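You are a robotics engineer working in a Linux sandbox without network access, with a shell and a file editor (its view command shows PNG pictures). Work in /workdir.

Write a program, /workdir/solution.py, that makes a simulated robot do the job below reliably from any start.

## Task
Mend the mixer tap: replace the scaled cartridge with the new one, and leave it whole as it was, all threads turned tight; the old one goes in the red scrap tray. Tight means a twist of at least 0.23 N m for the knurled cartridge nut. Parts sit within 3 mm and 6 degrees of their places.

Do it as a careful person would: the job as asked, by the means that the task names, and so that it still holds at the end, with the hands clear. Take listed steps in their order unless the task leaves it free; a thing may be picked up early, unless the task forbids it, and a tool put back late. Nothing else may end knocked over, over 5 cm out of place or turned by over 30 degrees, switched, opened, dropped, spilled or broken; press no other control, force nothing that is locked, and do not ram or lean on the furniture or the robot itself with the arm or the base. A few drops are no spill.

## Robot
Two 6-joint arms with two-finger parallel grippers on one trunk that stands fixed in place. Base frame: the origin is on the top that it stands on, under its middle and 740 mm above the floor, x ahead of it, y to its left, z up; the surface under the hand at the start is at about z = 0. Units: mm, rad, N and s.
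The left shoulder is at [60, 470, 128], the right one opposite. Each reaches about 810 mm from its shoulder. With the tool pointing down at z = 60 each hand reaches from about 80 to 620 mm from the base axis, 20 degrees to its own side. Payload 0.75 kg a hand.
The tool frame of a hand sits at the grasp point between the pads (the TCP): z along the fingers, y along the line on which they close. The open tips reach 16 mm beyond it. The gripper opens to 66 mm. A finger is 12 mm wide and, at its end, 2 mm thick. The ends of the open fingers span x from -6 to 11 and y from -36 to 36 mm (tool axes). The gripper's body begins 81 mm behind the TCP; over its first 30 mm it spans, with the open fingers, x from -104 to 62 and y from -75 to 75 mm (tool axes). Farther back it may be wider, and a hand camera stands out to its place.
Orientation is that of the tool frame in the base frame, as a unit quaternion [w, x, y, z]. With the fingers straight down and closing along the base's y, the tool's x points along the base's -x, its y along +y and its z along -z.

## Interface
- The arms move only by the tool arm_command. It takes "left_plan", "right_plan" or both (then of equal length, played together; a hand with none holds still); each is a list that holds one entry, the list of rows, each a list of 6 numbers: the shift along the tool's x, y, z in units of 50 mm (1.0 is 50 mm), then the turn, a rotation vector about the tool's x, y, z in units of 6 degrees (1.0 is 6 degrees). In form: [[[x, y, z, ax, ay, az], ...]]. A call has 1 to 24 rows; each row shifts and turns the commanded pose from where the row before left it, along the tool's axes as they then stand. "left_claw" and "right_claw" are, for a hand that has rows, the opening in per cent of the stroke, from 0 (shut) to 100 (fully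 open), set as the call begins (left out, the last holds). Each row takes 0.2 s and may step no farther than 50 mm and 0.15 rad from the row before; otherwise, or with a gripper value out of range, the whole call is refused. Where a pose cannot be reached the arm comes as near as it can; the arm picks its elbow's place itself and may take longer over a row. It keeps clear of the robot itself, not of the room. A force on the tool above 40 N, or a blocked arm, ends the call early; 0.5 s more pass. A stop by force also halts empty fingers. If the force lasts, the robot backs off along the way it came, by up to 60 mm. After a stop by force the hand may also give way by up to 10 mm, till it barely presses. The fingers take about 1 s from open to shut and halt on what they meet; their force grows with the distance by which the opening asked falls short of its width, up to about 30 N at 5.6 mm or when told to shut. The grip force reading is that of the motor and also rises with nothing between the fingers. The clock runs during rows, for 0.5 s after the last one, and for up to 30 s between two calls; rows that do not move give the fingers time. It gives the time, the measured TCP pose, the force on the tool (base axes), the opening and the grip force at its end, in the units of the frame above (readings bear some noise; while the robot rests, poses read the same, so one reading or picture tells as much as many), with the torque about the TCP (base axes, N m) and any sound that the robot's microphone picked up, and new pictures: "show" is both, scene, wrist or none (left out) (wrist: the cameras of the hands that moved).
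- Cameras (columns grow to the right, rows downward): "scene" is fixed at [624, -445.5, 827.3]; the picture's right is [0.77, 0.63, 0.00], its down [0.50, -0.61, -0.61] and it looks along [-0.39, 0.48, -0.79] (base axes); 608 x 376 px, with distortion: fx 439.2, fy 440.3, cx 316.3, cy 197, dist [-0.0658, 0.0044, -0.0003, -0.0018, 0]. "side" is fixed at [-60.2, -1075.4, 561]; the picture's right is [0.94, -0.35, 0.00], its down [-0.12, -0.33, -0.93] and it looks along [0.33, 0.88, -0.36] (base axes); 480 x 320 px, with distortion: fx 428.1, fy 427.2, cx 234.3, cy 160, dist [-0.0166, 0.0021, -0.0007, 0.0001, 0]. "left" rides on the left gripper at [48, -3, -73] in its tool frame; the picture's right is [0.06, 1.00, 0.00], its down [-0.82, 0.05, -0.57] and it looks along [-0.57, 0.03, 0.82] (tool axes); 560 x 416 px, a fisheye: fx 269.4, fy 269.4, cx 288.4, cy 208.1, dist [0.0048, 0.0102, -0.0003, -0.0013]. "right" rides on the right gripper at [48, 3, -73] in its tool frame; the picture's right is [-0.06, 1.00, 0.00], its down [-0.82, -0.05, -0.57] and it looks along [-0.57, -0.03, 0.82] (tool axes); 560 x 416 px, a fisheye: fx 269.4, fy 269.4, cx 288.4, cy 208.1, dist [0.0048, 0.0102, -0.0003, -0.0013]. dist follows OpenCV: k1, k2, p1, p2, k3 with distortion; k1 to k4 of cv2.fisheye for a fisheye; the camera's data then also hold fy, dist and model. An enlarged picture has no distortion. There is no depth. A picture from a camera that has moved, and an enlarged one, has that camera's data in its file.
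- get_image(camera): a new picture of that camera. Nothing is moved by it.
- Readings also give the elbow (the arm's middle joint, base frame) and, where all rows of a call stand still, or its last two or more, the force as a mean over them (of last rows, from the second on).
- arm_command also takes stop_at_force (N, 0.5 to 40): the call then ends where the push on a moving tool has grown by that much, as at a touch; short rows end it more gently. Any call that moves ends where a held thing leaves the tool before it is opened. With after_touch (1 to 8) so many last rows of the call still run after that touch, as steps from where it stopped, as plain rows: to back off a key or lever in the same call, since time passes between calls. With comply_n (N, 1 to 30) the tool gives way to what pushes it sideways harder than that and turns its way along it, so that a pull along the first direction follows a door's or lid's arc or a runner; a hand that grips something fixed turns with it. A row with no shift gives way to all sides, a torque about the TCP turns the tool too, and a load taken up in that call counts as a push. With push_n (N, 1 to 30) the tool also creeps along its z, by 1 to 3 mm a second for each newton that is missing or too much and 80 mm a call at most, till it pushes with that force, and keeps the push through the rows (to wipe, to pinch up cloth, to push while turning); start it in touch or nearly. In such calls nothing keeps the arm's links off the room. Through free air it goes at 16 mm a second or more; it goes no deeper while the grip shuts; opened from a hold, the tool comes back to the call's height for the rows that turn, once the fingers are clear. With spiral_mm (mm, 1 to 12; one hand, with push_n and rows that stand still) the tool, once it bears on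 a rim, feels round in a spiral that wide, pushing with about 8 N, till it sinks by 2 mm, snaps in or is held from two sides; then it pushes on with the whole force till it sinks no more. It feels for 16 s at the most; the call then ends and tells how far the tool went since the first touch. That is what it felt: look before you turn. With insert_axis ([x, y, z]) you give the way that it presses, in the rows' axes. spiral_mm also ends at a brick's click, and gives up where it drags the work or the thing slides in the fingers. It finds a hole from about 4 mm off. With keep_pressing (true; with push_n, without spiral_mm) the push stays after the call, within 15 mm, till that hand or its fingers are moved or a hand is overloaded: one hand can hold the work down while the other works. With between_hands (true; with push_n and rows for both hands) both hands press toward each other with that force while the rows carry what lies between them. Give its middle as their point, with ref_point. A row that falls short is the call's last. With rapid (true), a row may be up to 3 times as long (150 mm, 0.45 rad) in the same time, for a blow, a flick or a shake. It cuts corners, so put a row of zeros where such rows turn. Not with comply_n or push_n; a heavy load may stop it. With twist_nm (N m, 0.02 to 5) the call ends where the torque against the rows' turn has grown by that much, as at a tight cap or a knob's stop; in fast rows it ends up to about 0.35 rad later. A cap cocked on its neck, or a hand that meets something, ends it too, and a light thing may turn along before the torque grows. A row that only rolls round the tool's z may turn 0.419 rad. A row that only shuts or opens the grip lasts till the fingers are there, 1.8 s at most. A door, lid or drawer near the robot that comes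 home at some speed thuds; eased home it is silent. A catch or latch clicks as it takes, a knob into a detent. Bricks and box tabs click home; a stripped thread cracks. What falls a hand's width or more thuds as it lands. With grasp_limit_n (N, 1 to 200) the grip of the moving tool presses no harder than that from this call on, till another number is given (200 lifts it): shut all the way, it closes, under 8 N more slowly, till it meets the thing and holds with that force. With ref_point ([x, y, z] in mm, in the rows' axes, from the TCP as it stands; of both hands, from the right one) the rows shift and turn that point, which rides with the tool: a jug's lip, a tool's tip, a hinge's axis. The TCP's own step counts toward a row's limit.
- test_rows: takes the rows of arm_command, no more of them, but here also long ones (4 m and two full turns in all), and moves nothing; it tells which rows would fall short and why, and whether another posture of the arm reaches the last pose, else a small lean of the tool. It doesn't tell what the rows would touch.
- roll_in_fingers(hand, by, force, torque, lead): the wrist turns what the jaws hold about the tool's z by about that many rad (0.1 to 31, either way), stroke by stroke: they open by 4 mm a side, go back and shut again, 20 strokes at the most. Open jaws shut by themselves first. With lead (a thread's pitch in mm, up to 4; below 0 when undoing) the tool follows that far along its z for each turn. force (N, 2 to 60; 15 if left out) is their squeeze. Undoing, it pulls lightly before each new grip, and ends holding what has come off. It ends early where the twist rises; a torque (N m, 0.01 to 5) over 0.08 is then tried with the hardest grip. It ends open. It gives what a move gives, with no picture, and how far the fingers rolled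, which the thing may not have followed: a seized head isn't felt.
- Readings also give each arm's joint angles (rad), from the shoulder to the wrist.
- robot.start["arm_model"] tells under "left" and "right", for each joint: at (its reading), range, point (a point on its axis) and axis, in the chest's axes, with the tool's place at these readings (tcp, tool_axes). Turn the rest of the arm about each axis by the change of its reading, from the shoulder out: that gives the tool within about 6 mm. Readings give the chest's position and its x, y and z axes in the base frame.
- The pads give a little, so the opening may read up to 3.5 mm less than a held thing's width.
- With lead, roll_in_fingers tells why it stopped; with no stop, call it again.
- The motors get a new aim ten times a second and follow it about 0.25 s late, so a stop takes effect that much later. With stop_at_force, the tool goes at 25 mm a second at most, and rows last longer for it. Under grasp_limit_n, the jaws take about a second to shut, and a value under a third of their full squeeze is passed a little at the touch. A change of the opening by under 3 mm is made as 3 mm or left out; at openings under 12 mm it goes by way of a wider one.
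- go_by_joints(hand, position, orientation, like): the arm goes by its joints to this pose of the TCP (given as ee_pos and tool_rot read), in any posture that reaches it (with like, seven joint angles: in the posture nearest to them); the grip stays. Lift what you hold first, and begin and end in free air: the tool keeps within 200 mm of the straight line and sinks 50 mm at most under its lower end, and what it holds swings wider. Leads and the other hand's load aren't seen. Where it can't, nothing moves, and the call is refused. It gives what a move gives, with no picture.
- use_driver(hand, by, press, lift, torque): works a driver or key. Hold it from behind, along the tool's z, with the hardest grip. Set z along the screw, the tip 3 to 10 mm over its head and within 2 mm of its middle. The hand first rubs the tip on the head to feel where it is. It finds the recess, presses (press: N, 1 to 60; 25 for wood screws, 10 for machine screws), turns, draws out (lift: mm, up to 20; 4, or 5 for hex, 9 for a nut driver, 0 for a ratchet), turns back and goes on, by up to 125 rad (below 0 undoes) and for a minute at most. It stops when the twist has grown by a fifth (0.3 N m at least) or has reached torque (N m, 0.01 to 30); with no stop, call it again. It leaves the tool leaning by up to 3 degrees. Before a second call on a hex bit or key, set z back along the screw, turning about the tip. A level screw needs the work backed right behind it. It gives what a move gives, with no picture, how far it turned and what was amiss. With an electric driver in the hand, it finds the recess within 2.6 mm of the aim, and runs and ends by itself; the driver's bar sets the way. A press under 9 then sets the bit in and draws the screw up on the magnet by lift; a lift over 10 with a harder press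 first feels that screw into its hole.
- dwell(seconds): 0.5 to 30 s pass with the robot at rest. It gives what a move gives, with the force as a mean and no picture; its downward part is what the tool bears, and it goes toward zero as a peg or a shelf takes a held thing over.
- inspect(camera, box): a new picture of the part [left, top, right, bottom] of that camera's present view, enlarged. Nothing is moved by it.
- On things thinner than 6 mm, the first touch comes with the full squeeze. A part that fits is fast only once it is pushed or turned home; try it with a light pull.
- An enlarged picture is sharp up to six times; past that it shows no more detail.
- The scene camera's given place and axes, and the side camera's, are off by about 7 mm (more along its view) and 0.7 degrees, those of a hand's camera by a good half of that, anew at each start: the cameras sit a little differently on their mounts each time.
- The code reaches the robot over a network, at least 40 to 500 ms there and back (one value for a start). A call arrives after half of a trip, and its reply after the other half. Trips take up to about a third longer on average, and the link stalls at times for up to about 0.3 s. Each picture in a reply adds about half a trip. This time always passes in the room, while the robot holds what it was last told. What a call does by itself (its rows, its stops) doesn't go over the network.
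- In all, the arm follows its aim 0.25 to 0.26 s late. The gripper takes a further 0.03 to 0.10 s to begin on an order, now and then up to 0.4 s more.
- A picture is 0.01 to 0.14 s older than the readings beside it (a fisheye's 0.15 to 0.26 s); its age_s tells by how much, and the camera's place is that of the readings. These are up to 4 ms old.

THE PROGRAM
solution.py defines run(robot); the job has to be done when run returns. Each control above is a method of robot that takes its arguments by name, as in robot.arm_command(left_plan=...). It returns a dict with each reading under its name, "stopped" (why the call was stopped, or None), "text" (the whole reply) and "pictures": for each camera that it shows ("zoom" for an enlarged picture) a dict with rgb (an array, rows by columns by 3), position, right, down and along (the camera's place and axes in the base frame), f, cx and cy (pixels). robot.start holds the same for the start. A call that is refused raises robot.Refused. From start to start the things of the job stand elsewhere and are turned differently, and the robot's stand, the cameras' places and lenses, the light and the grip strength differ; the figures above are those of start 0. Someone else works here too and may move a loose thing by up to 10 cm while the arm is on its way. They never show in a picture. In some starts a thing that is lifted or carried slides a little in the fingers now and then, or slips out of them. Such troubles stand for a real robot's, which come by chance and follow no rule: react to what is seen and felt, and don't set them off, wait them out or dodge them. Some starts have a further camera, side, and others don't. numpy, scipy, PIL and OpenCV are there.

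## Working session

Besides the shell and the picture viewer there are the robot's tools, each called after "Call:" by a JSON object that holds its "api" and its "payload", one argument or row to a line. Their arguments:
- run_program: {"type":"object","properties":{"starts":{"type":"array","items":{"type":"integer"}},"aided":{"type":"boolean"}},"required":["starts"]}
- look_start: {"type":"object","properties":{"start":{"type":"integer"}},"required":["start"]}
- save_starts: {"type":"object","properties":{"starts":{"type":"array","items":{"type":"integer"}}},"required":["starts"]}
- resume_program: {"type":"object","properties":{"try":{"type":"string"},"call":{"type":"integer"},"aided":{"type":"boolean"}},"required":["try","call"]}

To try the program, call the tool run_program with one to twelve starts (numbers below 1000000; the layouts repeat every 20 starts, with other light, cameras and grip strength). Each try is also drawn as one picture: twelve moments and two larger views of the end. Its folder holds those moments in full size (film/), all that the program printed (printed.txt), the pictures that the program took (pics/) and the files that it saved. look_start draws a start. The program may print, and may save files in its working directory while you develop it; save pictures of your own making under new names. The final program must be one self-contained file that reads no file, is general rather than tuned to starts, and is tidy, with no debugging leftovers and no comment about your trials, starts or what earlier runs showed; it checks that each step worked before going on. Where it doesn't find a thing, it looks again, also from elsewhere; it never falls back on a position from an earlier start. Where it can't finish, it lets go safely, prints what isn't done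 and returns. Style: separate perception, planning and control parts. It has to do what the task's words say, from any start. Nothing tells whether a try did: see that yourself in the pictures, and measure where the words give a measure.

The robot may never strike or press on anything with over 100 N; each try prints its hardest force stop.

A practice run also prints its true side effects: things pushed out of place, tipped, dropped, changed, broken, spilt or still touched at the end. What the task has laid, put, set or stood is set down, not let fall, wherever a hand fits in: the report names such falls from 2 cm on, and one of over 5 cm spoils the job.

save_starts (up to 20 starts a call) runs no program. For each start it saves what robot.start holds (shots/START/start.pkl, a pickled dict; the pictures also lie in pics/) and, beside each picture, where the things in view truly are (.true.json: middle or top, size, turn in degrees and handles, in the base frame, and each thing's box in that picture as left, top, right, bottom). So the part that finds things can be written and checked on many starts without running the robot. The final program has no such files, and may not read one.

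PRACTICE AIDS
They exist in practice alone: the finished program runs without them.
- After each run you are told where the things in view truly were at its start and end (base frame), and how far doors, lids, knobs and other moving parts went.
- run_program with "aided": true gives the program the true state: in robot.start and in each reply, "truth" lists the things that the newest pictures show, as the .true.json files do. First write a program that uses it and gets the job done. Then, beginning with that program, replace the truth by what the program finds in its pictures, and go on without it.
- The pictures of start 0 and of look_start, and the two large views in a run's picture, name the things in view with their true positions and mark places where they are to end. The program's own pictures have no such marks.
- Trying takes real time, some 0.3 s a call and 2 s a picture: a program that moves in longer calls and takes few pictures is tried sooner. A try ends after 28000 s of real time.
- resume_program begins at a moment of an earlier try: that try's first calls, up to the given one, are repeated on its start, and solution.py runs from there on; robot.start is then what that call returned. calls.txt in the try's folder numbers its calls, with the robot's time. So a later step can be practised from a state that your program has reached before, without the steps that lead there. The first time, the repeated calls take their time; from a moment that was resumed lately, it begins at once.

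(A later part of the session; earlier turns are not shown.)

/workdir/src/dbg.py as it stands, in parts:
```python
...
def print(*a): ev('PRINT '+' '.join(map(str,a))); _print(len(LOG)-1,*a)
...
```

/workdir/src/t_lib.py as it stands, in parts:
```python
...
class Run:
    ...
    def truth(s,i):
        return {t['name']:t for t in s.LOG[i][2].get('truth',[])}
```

```bash
cd /workdir/runs; for s in 0 13; do echo == $s; grep -v "stops so far" 025_start$s/trace.txt | sed -n '/unscrew()/,/move(nut/p;/tighten()/,/move(cover/p' | grep -v "locate\|creep\|travel" | cut -c1-170; done; cd ../src;  python3 - <<'E'
from t_lib import *
R=Run('25_13'); print(R.truth(100).get('knurled cartridge nut'))
for i,l in enumerate(R.LOG):
    if 'twist_nm' in l[1]: print(i,l[2]['stopped'],l[2]['left_wrist_torque'],l[2]['left_contact_force'],R.truth(i)['knurled cartridge nut']['foot_top_z'],R.truth(i)['basin mixer tap']['yaw'])
E
```

```text
== 0
113 unscrew()
118   measure nut 0.81 [  0.2   0.2 108. ] y-0 t0.0 d[0.1 0.1 0.  0.  0.  0. ]
119   grip_nut(right hand,-0.2,3)
120     roll(-0.223,0.4) q6 0.191 Tz 0.04 at [  0.8  -0.4 160.4]
123     measure nut 0.73 [  0.2   1.  108.1] y-0 t0.0 d[-0.   0.   0.1  0.   0.   0. ]
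130     set_fingers(0) -> 39.8 at [  2.1   2.9 128.9]
131   roll(0.4,0.05) q6 -0.191 Tz -0.07 at [  1.    3.2 129.3]
132   set_fingers(54) -> 53.7 at [  1.4   3.1 129.5]
132   grip_nut(right hand,-2.7,0.5)
133     roll(-2.89,0.4) q6 2.686 Tz -0.01 at [  0.6   1.5 129. ]
136     measure nut 0.92 [  0.2   1.  108.1] y0 t0.0 d[ 0.  0. -0.  0.  0.  0.]
140     set_fingers(0) -> 39.6 at [ -0.9   0.5 133. ]
141   roll(5.4,0.25) q6 -2.700 Tz -0.03 at [ -0.4   0.4 134.5]
142   set_fingers(54) -> 54.3 at [ -0.5  -0.  134.8]
142   grip_nut(right hand,-2.7,0.5)
143     roll(-5.41,0.4) q6 2.691 Tz 0.03 at [  0.2  -0.  138.3]
146     measure nut 0.89 [  0.4   0.5 109.3] y-0 t0.0 d[ 0.1  0.  -0.1  0.   0.   0. ]
149     set_fingers(0) -> 39.4 at [ -0.    0.3 130.6]
150   roll(5.4,0.25) q6 -2.701 Tz -0.02 at [ -0.2   0.5 132.3]
151   set_fingers(54) -> 54.3 at [ -0.    0.3 132.4]
151   grip_nut(right hand,-2.7,0.5)
152     roll(-5.41,0.4) q6 2.692 Tz 0.02 at [  1.2   0.1 134.4]
155     measure nut 0.92 [  0.4   0.6 110.6] y-0 t0.0 d[ 0.1  0.  -0.1  0.   0.   0. ]
161     set_fingers(0) -> 39.4 at [  0.3   0.3 136.5]
162   roll(5.4,0.25) q6 -2.696 Tz -0.03 at [  0.1   0.2 137.7]
163   set_fingers(54) -> 54.6 at [ -0.   -0.1 138. ]
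163   grip_nut(right hand,-2.7,0.5)
164     roll(-5.4,0.4) q6 2.693 Tz 0.00 at [ -0.1  -0.8 139.3]
167     measure nut 0.93 [  0.4   0.1 111.8] y-0 t0.0 d[ 0.1 -0.1 -0.   0.   0.   0. ]
170     set_fingers(0) -> 39.4 at [  0.3   0.  136.5]
171   roll(5.4,0.25) q6 -2.699 Tz -0.02 at [  0.3  -0.7 138.2]
172   set_fingers(66) -> 66.0 at [ -0.1  -1.  139.4]
173   roll(-2.71,0.4) q6 -0.004 Tz 0.02 at [  0.9  -0.9 138.7]
175 move(nut)
376 tighten()
384   measure nut 0.67 [ -0.9  -1.3 114.2] y-1 t0.0 d[-0.9 -0.8  1.2  0.   0.   0. ]
385   grip_nut(right hand,2.7,0.5)
386     roll(2.68,0.4) q6 -2.697 Tz 0.00 at [ -0.9   1.7 157.6]
389     measure nut 0.83 [ -0.1   0.  113.1] y-0 t0.0 d[-0.2 -0.1 -1.1  0.   0.   0. ]
394     set_fingers(0) -> 39.6 at [ -0.7  -0.6 135.2]
397   roll(-5.4,0.1) q6 2.688 Tz 0.09 at [  0.3  -0.9 134.1]
398   set_fingers(54) -> 54.6 at [  1.3  -1.1 131.7]
398   grip_nut(right hand,2.7,0.5)
399     roll(5.4,0.4) q6 -2.696 Tz -0.01 at [  0.8  -1.1 131.5]
402     measure nut 0.87 [  0.2  -0.  111.2] y-0 t0.0 d[-0.  -0.1 -0.6  0.   0.   0. ]
405     set_fingers(0) -> 39.4 at [ -0.5  -0.1 138.7]
408   roll(-5.4,0.1) q6 2.700 Tz 0.03 at [  0.6  -1.5 138. ]
409   set_fingers(54) -> 54.3 at [ -0.7  -1.9 139. ]
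409   grip_nut(right hand,2.7,0.5)
410     roll(5.41,0.4) q6 -2.697 Tz -0.03 at [ -0.3   0.2 141.3]
413     measure nut 0.85 [  0.7  -0.9 110. ] y-1 t0.0 d[-0.3 -0.   0.1  0.   0.   0. ]
421     set_fingers(0) -> 39.4 at [  0.6  -1.  129.5]
424   roll(-5.4,0.1) q6 2.695 Tz 0.04 at [  1.1  -2.1 128.7]
425   set_fingers(54) -> 54.3 at [  0.3  -1.5 128.9]
425   grip_nut(right hand,2.7,0.5)
426     roll(5.4,0.4) q6 -2.690 Tz 0.00 at [ -0.3  -1.  131.1]
429     measure nut 0.78 [  1.5  -1.3 108.9] y-2 t0.0 d[0.  0.  0.2 0.  0.  0. ]
433     set_fingers(0) -> 39.4 at [  0.4  -1.6 133.8]
435     !! stopped in row 6 (right hand): the torque grew by the amount asked; the commanded pose is now the measured one
435   roll(-5.4,0.1) q6 0.139 Tz -0.44 at [  6.3  -5.7 133.7]
436   set_fingers(54) -> 54.3 at [  6.4  -5.7 134. ]
436   grip_nut(right hand,0.3,3)
437     roll(0.396,0.4) q6 -0.301 Tz 0.01 at [  6.2  -5.4 134.4]
440     measure nut 0.09 [  1.8  -1.3 108. ] y-1 t0.0 d[0. 0. 0. 0. 0. 0.]
440 PRINT Trying again: the nut is not to be seen on the tap
440 recover()
441   set_fingers(66) -> 66.0 at [  6.4  -4.4 133.3]
446 tighten()
450   measure nut 0.31 [  2.6  -1.8 108. ] y-0 t0.0 d[0. 0. 0. 0. 0. 0.]
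451   grip_nut(right hand,2.7,0.5)
452     roll(2.68,0.4) q6 -2.703 Tz -0.04 at [  3.   -1.5 159.7]
455     measure nut 0.20 [  2.5  -2.5 108. ] y0 t0.0 d[0. 0. 0. 0. 0. 0.]
455 PRINT Trying again: the nut is not to be seen on the tap
455 recover()
456   set_fingers(66) -> 66.0 at [  1.1  -2.3 158. ]
457 tighten()
462   measure nut 0.17 [  2.8  -3.1 108. ] y0 t0.0 d[0. 0. 0. 0. 0. 0.]
463   grip_nut(right hand,2.7,0.5)
464     roll(2.69,0.4) q6 -2.698 Tz -0.01 at [  5.1  -1.9 157.9]
467     measure nut 0.20 [  3.4  -4.4 108. ] y-1 t0.0 d[0. 0. 0. 0. 0. 0.]
467 PRINT Trying again: the nut is not to be seen on the tap
467 recover()
468   set_fingers(66) -> 66.0 at [  4.5  -1.3 156.2]
469 tighten()
474   measure nut 0.82 [  6.1  -6.  108.3] y-3 t0.0 d[ 1.2 -1.2  0.3  0.   0.   0. ]
475   grip_nut(right hand,2.7,0.5)
476     roll(2.67,0.4) q6 -2.695 Tz -0.04 at [  3.7  -4.1 160.4]
479     measure nut 0.84 [  6.1  -6.2 108.4] y-7 t0.0 d[-0.2 -0.1  0.1  0.   0.   0. ]
485     set_fingers(0) -> 40.0 at [  5.7  -6.6 130.7]
486     !! stopped in row 3 (right hand): the torque grew by the amount asked; the commanded pose is now the measured one
486   roll(-5.4,0.1) q6 -2.677 Tz -0.21 at [  5.7  -6.7 130.7]
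487   set_fingers(54) -> 54.3 at [  5.7  -6.7 129.8]
487   grip_nut(right hand,0.3,3)
488     roll(-2.39,0.4) q6 -0.310 Tz -0.01 at [  5.6  -7.  129.8]
491     measure nut 0.83 [  6.1  -6.6 108. ] y-7 t0.0 d[-0.1 -0.1 -0.   0.   0.   0. ]
493     set_fingers(0) -> 39.8 at [  7.3  -3.2 134.9]
494   roll(-0.025,0.025) q6 -0.307 Tz 0.24 at [  7.3  -3.2 134.9]
495   roll(-0.025,0.025) q6 -0.285 Tz 0.35 at [  7.4  -3.2 134.9]
496   roll(-0.025,0.025) q6 -0.272 Tz 0.37 at [  7.4  -3.3 134.9]
497   roll(-0.025,0.025) q6 -0.253 Tz 0.47 at [  7.5  -3.2 134.9]
498   set_fingers(66) -> 65.8 at [  7.9  -2.3 135. ]
499   roll(-0.209,0.4) q6 -0.002 Tz 0.02 at [  7.7  -1.9 134.9]
501 move(cover)
== 13
89 unscrew()
94   measure nut 0.98 [  0.3  -0.3 108.3] y-0 t0.0 d[ 0.  -0.1  0.3  0.   0.   0. ]
95   grip_nut(left hand,-0.2,3)
96     roll(-0.199,0.4) q6 -0.196 Tz -0.01 at [ -0.5  -1.5 159.8]
99     measure nut 0.94 [  0.2   0.1 108.4] y-0 t0.0 d[-0.   0.   0.2  0.   0.   0. ]
105     set_fingers(0) -> 39.8 at [  0.9  -2.8 132.2]
106   roll(0.4,0.05) q6 0.193 Tz -0.08 at [  1.6  -2.4 132.1]
107   set_fingers(54) -> 53.8 at [  1.6  -2.4 132.1]
107   grip_nut(left hand,-2.7,0.5)
108     roll(-2.89,0.4) q6 -2.687 Tz 0.02 at [  1.8  -2.  129.5]
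111     measure nut 0.88 [ -0.2   0.1 108. ] y0 t0.0 d[-0.1  0.  -0.4  0.   0.   0. ]
113     set_fingers(0) -> 40.0 at [ -0.3   0.7 132.9]
114   roll(5.4,0.25) q6 2.692 Tz -0.03 at [  0.2   1.  134.2]
115   set_fingers(54) -> 54.0 at [  0.4   0.6 134.1]
115   grip_nut(left hand,-2.7,0.5)
116     roll(-5.4,0.4) q6 -2.683 Tz -0.03 at [ -0.3   0.9 134.9]
119     measure nut 0.84 [ -0.2   0.4 109.2] y-0 t0.0 d[-0.1  0.1 -0.1  0.   0.   0. ]
126     set_fingers(0) -> 40.0 at [ -1.7   1.5 130.8]
127   roll(5.4,0.25) q6 2.713 Tz -0.12 at [  1.3   3.5 131.9]
128   set_fingers(54) -> 54.0 at [ -0.1   1.9 131.9]
128   grip_nut(left hand,-2.7,0.5)
129     roll(-5.42,0.4) q6 -2.691 Tz 0.02 at [ -0.9   1.9 132.5]
132     measure nut 0.83 [  1.3   1.6 110.5] y1 t0.0 d[-0.   0.1  0.   0.   0.   0. ]
139     set_fingers(0) -> 40.0 at [  1.1   2.1 134.3]
140   roll(5.4,0.25) q6 2.689 Tz -0.04 at [  1.3   2.3 136.1]
141   set_fingers(54) -> 54.0 at [  1.    2.9 136.4]
141   grip_nut(left hand,-2.7,0.5)
142     roll(-5.4,0.4) q6 -2.690 Tz -0.02 at [  0.7   2.5 138.4]
145     measure nut 0.82 [  1.3   2.  111.8] y1 t0.0 d[-0.1  0.1 -0.1  0.   0.   0. ]
149     set_fingers(0) -> 39.8 at [  0.9   2.7 135. ]
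150   roll(5.4,0.25) q6 2.681 Tz -0.01 at [  1.4   3.  136.3]
151   set_fingers(66) -> 66.0 at [  1.6   2.4 136.3]
152   roll(-2.69,0.4) q6 0.004 Tz 0.02 at [  1.8   2.5 136.2]
154 move(nut)
378 tighten()
382   measure nut 0.96 [  2.2   1.7 113.2] y1 t0.0 d[ 0.2 -0.1  0.2  0.   0.   0. ]
383   grip_nut(left hand,2.7,0.5)
384     roll(2.7,0.4) q6 2.692 Tz -0.03 at [  1.9   1.4 160.2]
387     measure nut 0.84 [  1.8   2.8 111.6] y1 t0.0 d[ 0.2  0.6 -1.5  0.   0.   0. ]
393     set_fingers(0) -> 39.5 at [  1.9   3.7 132.6]
396   roll(-5.4,0.1) q6 -2.691 Tz 0.09 at [  0.5   2.9 131.9]
397   set_fingers(54) -> 54.2 at [  0.8   2.5 131.9]
397   grip_nut(left hand,2.7,0.5)
398     roll(5.39,0.4) q6 2.682 Tz -0.02 at [  1.8   4.2 131.1]
401     measure nut 0.88 [  1.7   1.4 111.2] y1 t0.0 d[0.2 0.2 0.8 0.  0.  0. ]
403     set_fingers(0) -> 39.2 at [  1.9   2.1 136.8]
406   roll(-5.4,0.1) q6 -2.706 Tz 0.06 at [  2.1   2.7 136.1]
407   set_fingers(54) -> 54.2 at [  2.4   2.4 136.3]
407   grip_nut(left hand,2.7,0.5)
408     roll(5.41,0.4) q6 2.688 Tz 0.00 at [  2.4   3.  137.2]
411     measure nut 0.82 [  2.7   2.  109.6] y2 t0.0 d[ 0.3  0.3 -0.2  0.   0.   0. ]
417     set_fingers(0) -> 39.2 at [  2.3   3.2 132.2]
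420   roll(-5.4,0.1) q6 -2.699 Tz 0.05 at [  2.6   4.3 131.3]
421   set_fingers(54) -> 54.2 at [  2.7   4.2 131.6]
421   grip_nut(left hand,2.7,0.5)
422     roll(5.41,0.4) q6 2.692 Tz -0.03 at [  3.1   3.8 132. ]
425     measure nut 0.83 [  4.2   2.6 108.7] y4 t0.0 d[0.3 0.  0.4 0.  0.  0. ]
427     set_fingers(0) -> 39.2 at [  4.2   3.  132.7]
429     !! stopped in row 6 (left hand): the torque grew by the amount asked; the commanded pose is now the measured one
429   roll(-5.4,0.1) q6 -0.087 Tz -0.46 at [  5.6   3.  132.4]
430   set_fingers(54) -> 54.2 at [  5.8   2.7 132.3]
430   grip_nut(left hand,0.3,3)
431     roll(0.387,0.4) q6 0.336 Tz -0.01 at [  5.4   3.3 132.3]
434     measure nut 0.88 [  4.9   3.2 108.2] y5 t0.0 d[ 0.1 -0.2  0.2  0.   0.   0. ]
436     set_fingers(0) -> 39.5 at [  7.4   1.  132.1]
437   roll(-0.025,0.025) q6 0.344 Tz 0.17 at [  7.4   1.  132.1]
438   roll(-0.025,0.025) q6 0.342 Tz 0.41 at [  7.4   1.  132.1]
439   roll(-0.025,0.025) q6 0.331 Tz 0.57 at [  7.4   0.9 132.1]
440   set_fingers(66) -> 66.0 at [  7.5   0.7 132.1]
441   roll(-0.269,0.4) q6 0.008 Tz -0.01 at [  7.1   1.6 132.2]
443 move(cover)
{'name': 'knurled cartridge nut', 'centre': [320.0, 30.0, 121.0], 'size': [41.0, 40.0, 26.0], 'yaw': -90.0, 'tilt': 0, 'foot_top_z': [108.0, 134.0]}
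394 None [0.29, -0.04, 0.08] [7.5, -14.4, 3.8] [112.0, 138.0] -89.0
395 None [0.17, 0.05, 0.09] [5.8, -12.3, 8.0] [112.0, 138.0] -89.0
396 None [0.31, -0.14, 0.09] [2.7, -7.3, 5.2] [111.0, 137.0] -89.0
404 None [-0.17, -0.19, 0.06] [0.3, -0.7, -3.4] [111.0, 137.0] -88.0
405 None [-0.16, -0.18, 0.03] [-1.1, 2.6, -3.8] [110.0, 136.0] -87.0
406 None [-0.18, -0.05, 0.06] [-1.9, 2.9, -5.3] [110.0, 136.0] -87.0
418 None [-0.39, -0.21, 0.1] [-3.9, 4.9, -5.8] [110.0, 136.0] -86.0
419 None [-0.13, 0.19, 0.04] [5.6, -10.5, 0.7] [109.0, 135.0] -86.0
420 None [0.06, -0.06, 0.05] [1.4, -2.5, 0.3] [109.0, 135.0] -86.0
428 None [0.0, -0.02, 0.06] [0.1, 0.6, -2.4] [108.0, 134.0] -85.0
429 stopped in row 6 (left hand): the torque grew by the amount asked; the commanded pose is now the measured one [0.16, 0.22, -0.46] [4.1, -4.8, 4.4] [108.0, 134.0] -85.0
```

```bash
cd /workdir/runs; for s in 0 11 13 16; do echo == $s; grep "locate W" 025_start$s/trace.txt | awk '{printf "%s:%s ", $1,$7}'; echo; done; grep "locate W" 027_start8/trace.txt 029_start21/trace.txt | cut -c1-140; grep -h measure 029_start21/trace.txt | cut -c1-140; grep -h "inhand" 025_*/trace.txt | awk '{print $3,$4,$5}' | sed 's/\[.*//' | sort | awk '{k=$1; v=($2 ~ /^[0-9]/)?$2:$3; a[k]=a[k]" "v} END{for(k in a) print k,a[k]}'
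```

```text
== 0
0:0.69/77 0:0.69/77 0:0.80/149 0:0.80/149 2:0.66/73 9:0.76/210 11:0.72/89 14:0.71/152 19:0.83/142 43:0.89/8 63:0.81/311 89:0.80/8 118:0.87/395 123:0.90/423 136:0.92/465 146:0.90/481 155:0.89/459 167:0.89/464 179:0.87/320 202:0.00/0 240:0.82/577 261:0.00/0 283:0.00/0 301:0.81/482 328:0.82/226 331:0.75/148 336:0.88/420 354:0.85/333 384:0.87/389 389:0.86/541 402:0.86/500 413:0.86/515 429:0.86/489 440:0.26/103 450:0.27/119 455:0.20/131 462:0.34/153 467:0.23/149 474:0.32/144 479:0.87/547 491:0.86/346 507:0.40/2 523:0.83/298 561:0.00/0 578:0.52/51 
== 11
0:0.88/227 0:0.87/226 0:0.82/191 0:0.82/192 2:0.87/225 9:0.88/338 11:0.82/149 15:0.73/169 21:0.82/334 46:0.84/343 71:0.74/300 94:0.79/324 115:0.90/144 138:0.86/409 160:0.85/239 178:0.89/429 183:0.87/421 199:0.93/441 207:0.87/395 219:0.86/384 229:0.87/385 244:0.87/442 268:0.86/43 287:0.76/631 307:0.98/48 328:1.00/4 344:0.87/655 375:0.81/140 393:0.85/516 424:0.87/409 429:0.77/492 443:0.87/512 454:0.85/505 470:0.87/516 478:0.86/373 493:0.00/0 508:0.87/370 544:0.93/157 562:0.77/199 
== 13
0:0.82/205 0:0.82/205 0:0.75/181 0:0.75/181 2:0.83/209 9:0.73/252 11:0.77/126 16:0.77/312 37:0.00/0 53:0.81/361 75:1.00/15 94:0.87/428 99:0.88/440 111:0.79/477 119:0.81/497 132:0.85/510 145:0.84/512 158:0.87/435 182:0.00/0 200:0.81/513 219:0.83/74 243:0.91/258 259:0.84/733 289:0.83/684 309:0.84/635 337:0.00/0 353:0.83/499 382:0.89/438 387:0.88/469 401:0.85/395 411:0.85/415 425:0.84/400 434:0.88/387 448:0.83/5 463:0.84/367 496:0.97/31 511:0.81/246 
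== 16
0:0.87/219 0:0.87/220 0:0.49/99 0:0.49/99 2:0.89/226 10:0.83/239 12:0.76/97 15:0.70/161 20:0.77/298 40:0.89/201 45:0.88/374 67:0.83/330 84:0.93/424 89:0.91/437 105:0.88/507 113:0.87/508 121:0.85/498 128:0.85/501 138:0.92/442 162:0.00/0 182:0.84/548 202:0.87/110 222:0.92/207 239:0.89/635 266:0.00/0 284:0.90/488 312:0.92/421 317:0.85/448 331:0.81/425 343:0.82/378 358:0.85/400 368:0.91/381 384:0.81/224 400:0.90/364 431:0.79/270 448:0.84/153 
027_start8/trace.txt:0   locate W b 0.99/194 t 0.80/121 d[-10.5 -10.2   0.3   1.9  -2.   -0.2] tap [-0.4  0.3] 0.2
027_start8/trace.txt:0   locate W b 0.99/194 t 0.80/121 d[-0.1  0.  -0.  -0.  -0.   0. ] tap [-0.5  0.3] 0.2
027_start8/trace.txt:0   locate W b 1.00/231 t 0.56/65 d[ -9.  -11.3   3.4   1.   -1.2   1. ] tap [-0.1  0.3] -0.1
027_start8/trace.txt:0   locate W b 1.00/231 t 0.56/65 d[ 0.   0.1  0.  -0.   0.  -0. ] tap [-0.   0.3] -0.2
027_start8/trace.txt:2     locate W b 0.99/194 t 0.79/120 d[ 0.1 -0.   0.  -0.   0.   0. ] tap [-0.4  0.3] 0.3
027_start8/trace.txt:9     locate W b 1.00/215 t 0.79/225 d[ 1.9  1.2 -1.4  0.   0.5 -0. ] tap [0.2 0.8] 0.1
027_start8/trace.txt:11     locate W b 0.99/132 t 0.72/90 d[ 0.   0.5  0.4 -0.1  0.1  0.1] tap [0.1 1. ] 0.3
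027_start8/trace.txt:14     locate W b 0.99/141 t 0.72/166 d[-0.3 -0.3  0.2  0.  -0.3  0.1] tap [-0. -0.] -0.0
027_start8/trace.txt:19   locate W b 0.99/146 t 0.88/303 d[ 0.4 -1.5 -0.6  0.1 -0.1 -0.1] tap [ 0.  -0.3] -0.1
029_start21/trace.txt:0   locate W b 1.00/219 t 0.63/128 d[10.4  6.1  0.4  0.   2.4 -0.5] tap [-0.5  0.5] -0.7
029_start21/trace.txt:0   locate W b 1.00/219 t 0.68/138 d[-0.1  0.2 -0.1 -0.  -0.  -0. ] tap [-0.7  0.6] -0.8
029_start21/trace.txt:0   locate W b 1.00/220 t 0.69/153 d[ 8.9 -6.4  0.6  0.2  1.7 -0.8] tap [-0.6  0.1] 0.6
029_start21/trace.txt:0   locate W b 1.00/220 t 0.66/146 d[-0.2  0.  -0.  -0.  -0.   0. ] tap [-0.7  0.2] 0.8
029_start21/trace.txt:2     locate W b 1.00/219 t 0.59/119 d[-0.2 -0.3  0.2  0.  -0.   0. ] tap [-0.5  0.6] -0.6
029_start21/trace.txt:9     locate W b 0.98/217 t 0.79/243 d[ 1.2 -2.6 -0.4 -0.6  0.7  0.1] tap [0.4 0.6] -0.1
029_start21/trace.txt:11     locate W b 1.00/142 t 0.82/116 d[-0.4  0.5  0.4 -0.2 -0.1  0.1] tap [-0.  1.] 0.1
029_start21/trace.txt:17     locate W b 1.00/162 t 0.75/172 d[ 0.3 -0.4 -0.2  0.2 -0.2  0.1] tap [-0.2  0. ] -0.0
029_start21/trace.txt:22   locate W b 1.00/202 t 0.87/343 d[-0.3 -1.7 -0.1  0.2  0.  -0.2] tap [-0.4 -0.4] 0.1
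029_start21/trace.txt:45 locate W b 0.99/132 t 0.78/214 d[-0.   0.8  0.6 -0.2 -0.1 -0.1] tap [ 2.8 -0.7] -4.0
3     measure scrap tray 0.78 [ -65.8 -203.6    9. ] y0 t0.0 d[0.2 0.4 0.  0.  0.  0. ]
9     measure new cartridge 0.00 [  0.4   0.6 109. ] y-0 t0.0 d[0. 0. 0. 0. 0. 0.]
12     measure new cartridge 0.23 [-170. -284.    9.] y-46 t0.0 d[0. 0. 0. 0. 0. 0.]
13     measure new cartridge 0.26 [-145. -254.    9.] y11 t0.0 d[0. 0. 0. 0. 0. 0.]
14     measure new cartridge 0.27 [-250. -245.    9.] y-34 t0.0 d[0. 0. 0. 0. 0. 0.]
18     measure new cartridge 0.99 [ 38.7 164.3   9. ] y7 t0.0 d[-1.3  0.3  0.   0.   0.   6.8]
22   measure lever 0.77 [  0.   -0.5 144.8] y0 t0.3 d[ 0.4 -0.1 -0.2 -0.2 -0.1  0.1]
26   measure lever 0.85 [  0.   -0.5 144.8] y0 t0.3 d[ 0. -0.  0. -0.  0. -0.]
45 measure lever 0.38 [ -1.    1.8 186.4] y0 t0.5 d[0. 0. 0. 0. 0. 0.] inhand [2.1 0.4 3.7]
nut  0.81 0.87 0.88 0.92 0.92 0.92 0.93 0.94 0.94 0.95 0.99 0.99
new  0.71 0.74 0.75 0.77 0.79 0.81 0.84 0.85 0.86 0.86
old  0.67 0.78 0.80 0.86
lever  0.66 0.69 0.70 0.72 0.75 0.77 0.77 0.79 0.81 0.91 0.93
cover  0.52 0.53 0.64 0.65 0.65 0.66 0.68 0.69 0.70 0.70 0.72 0.75
```

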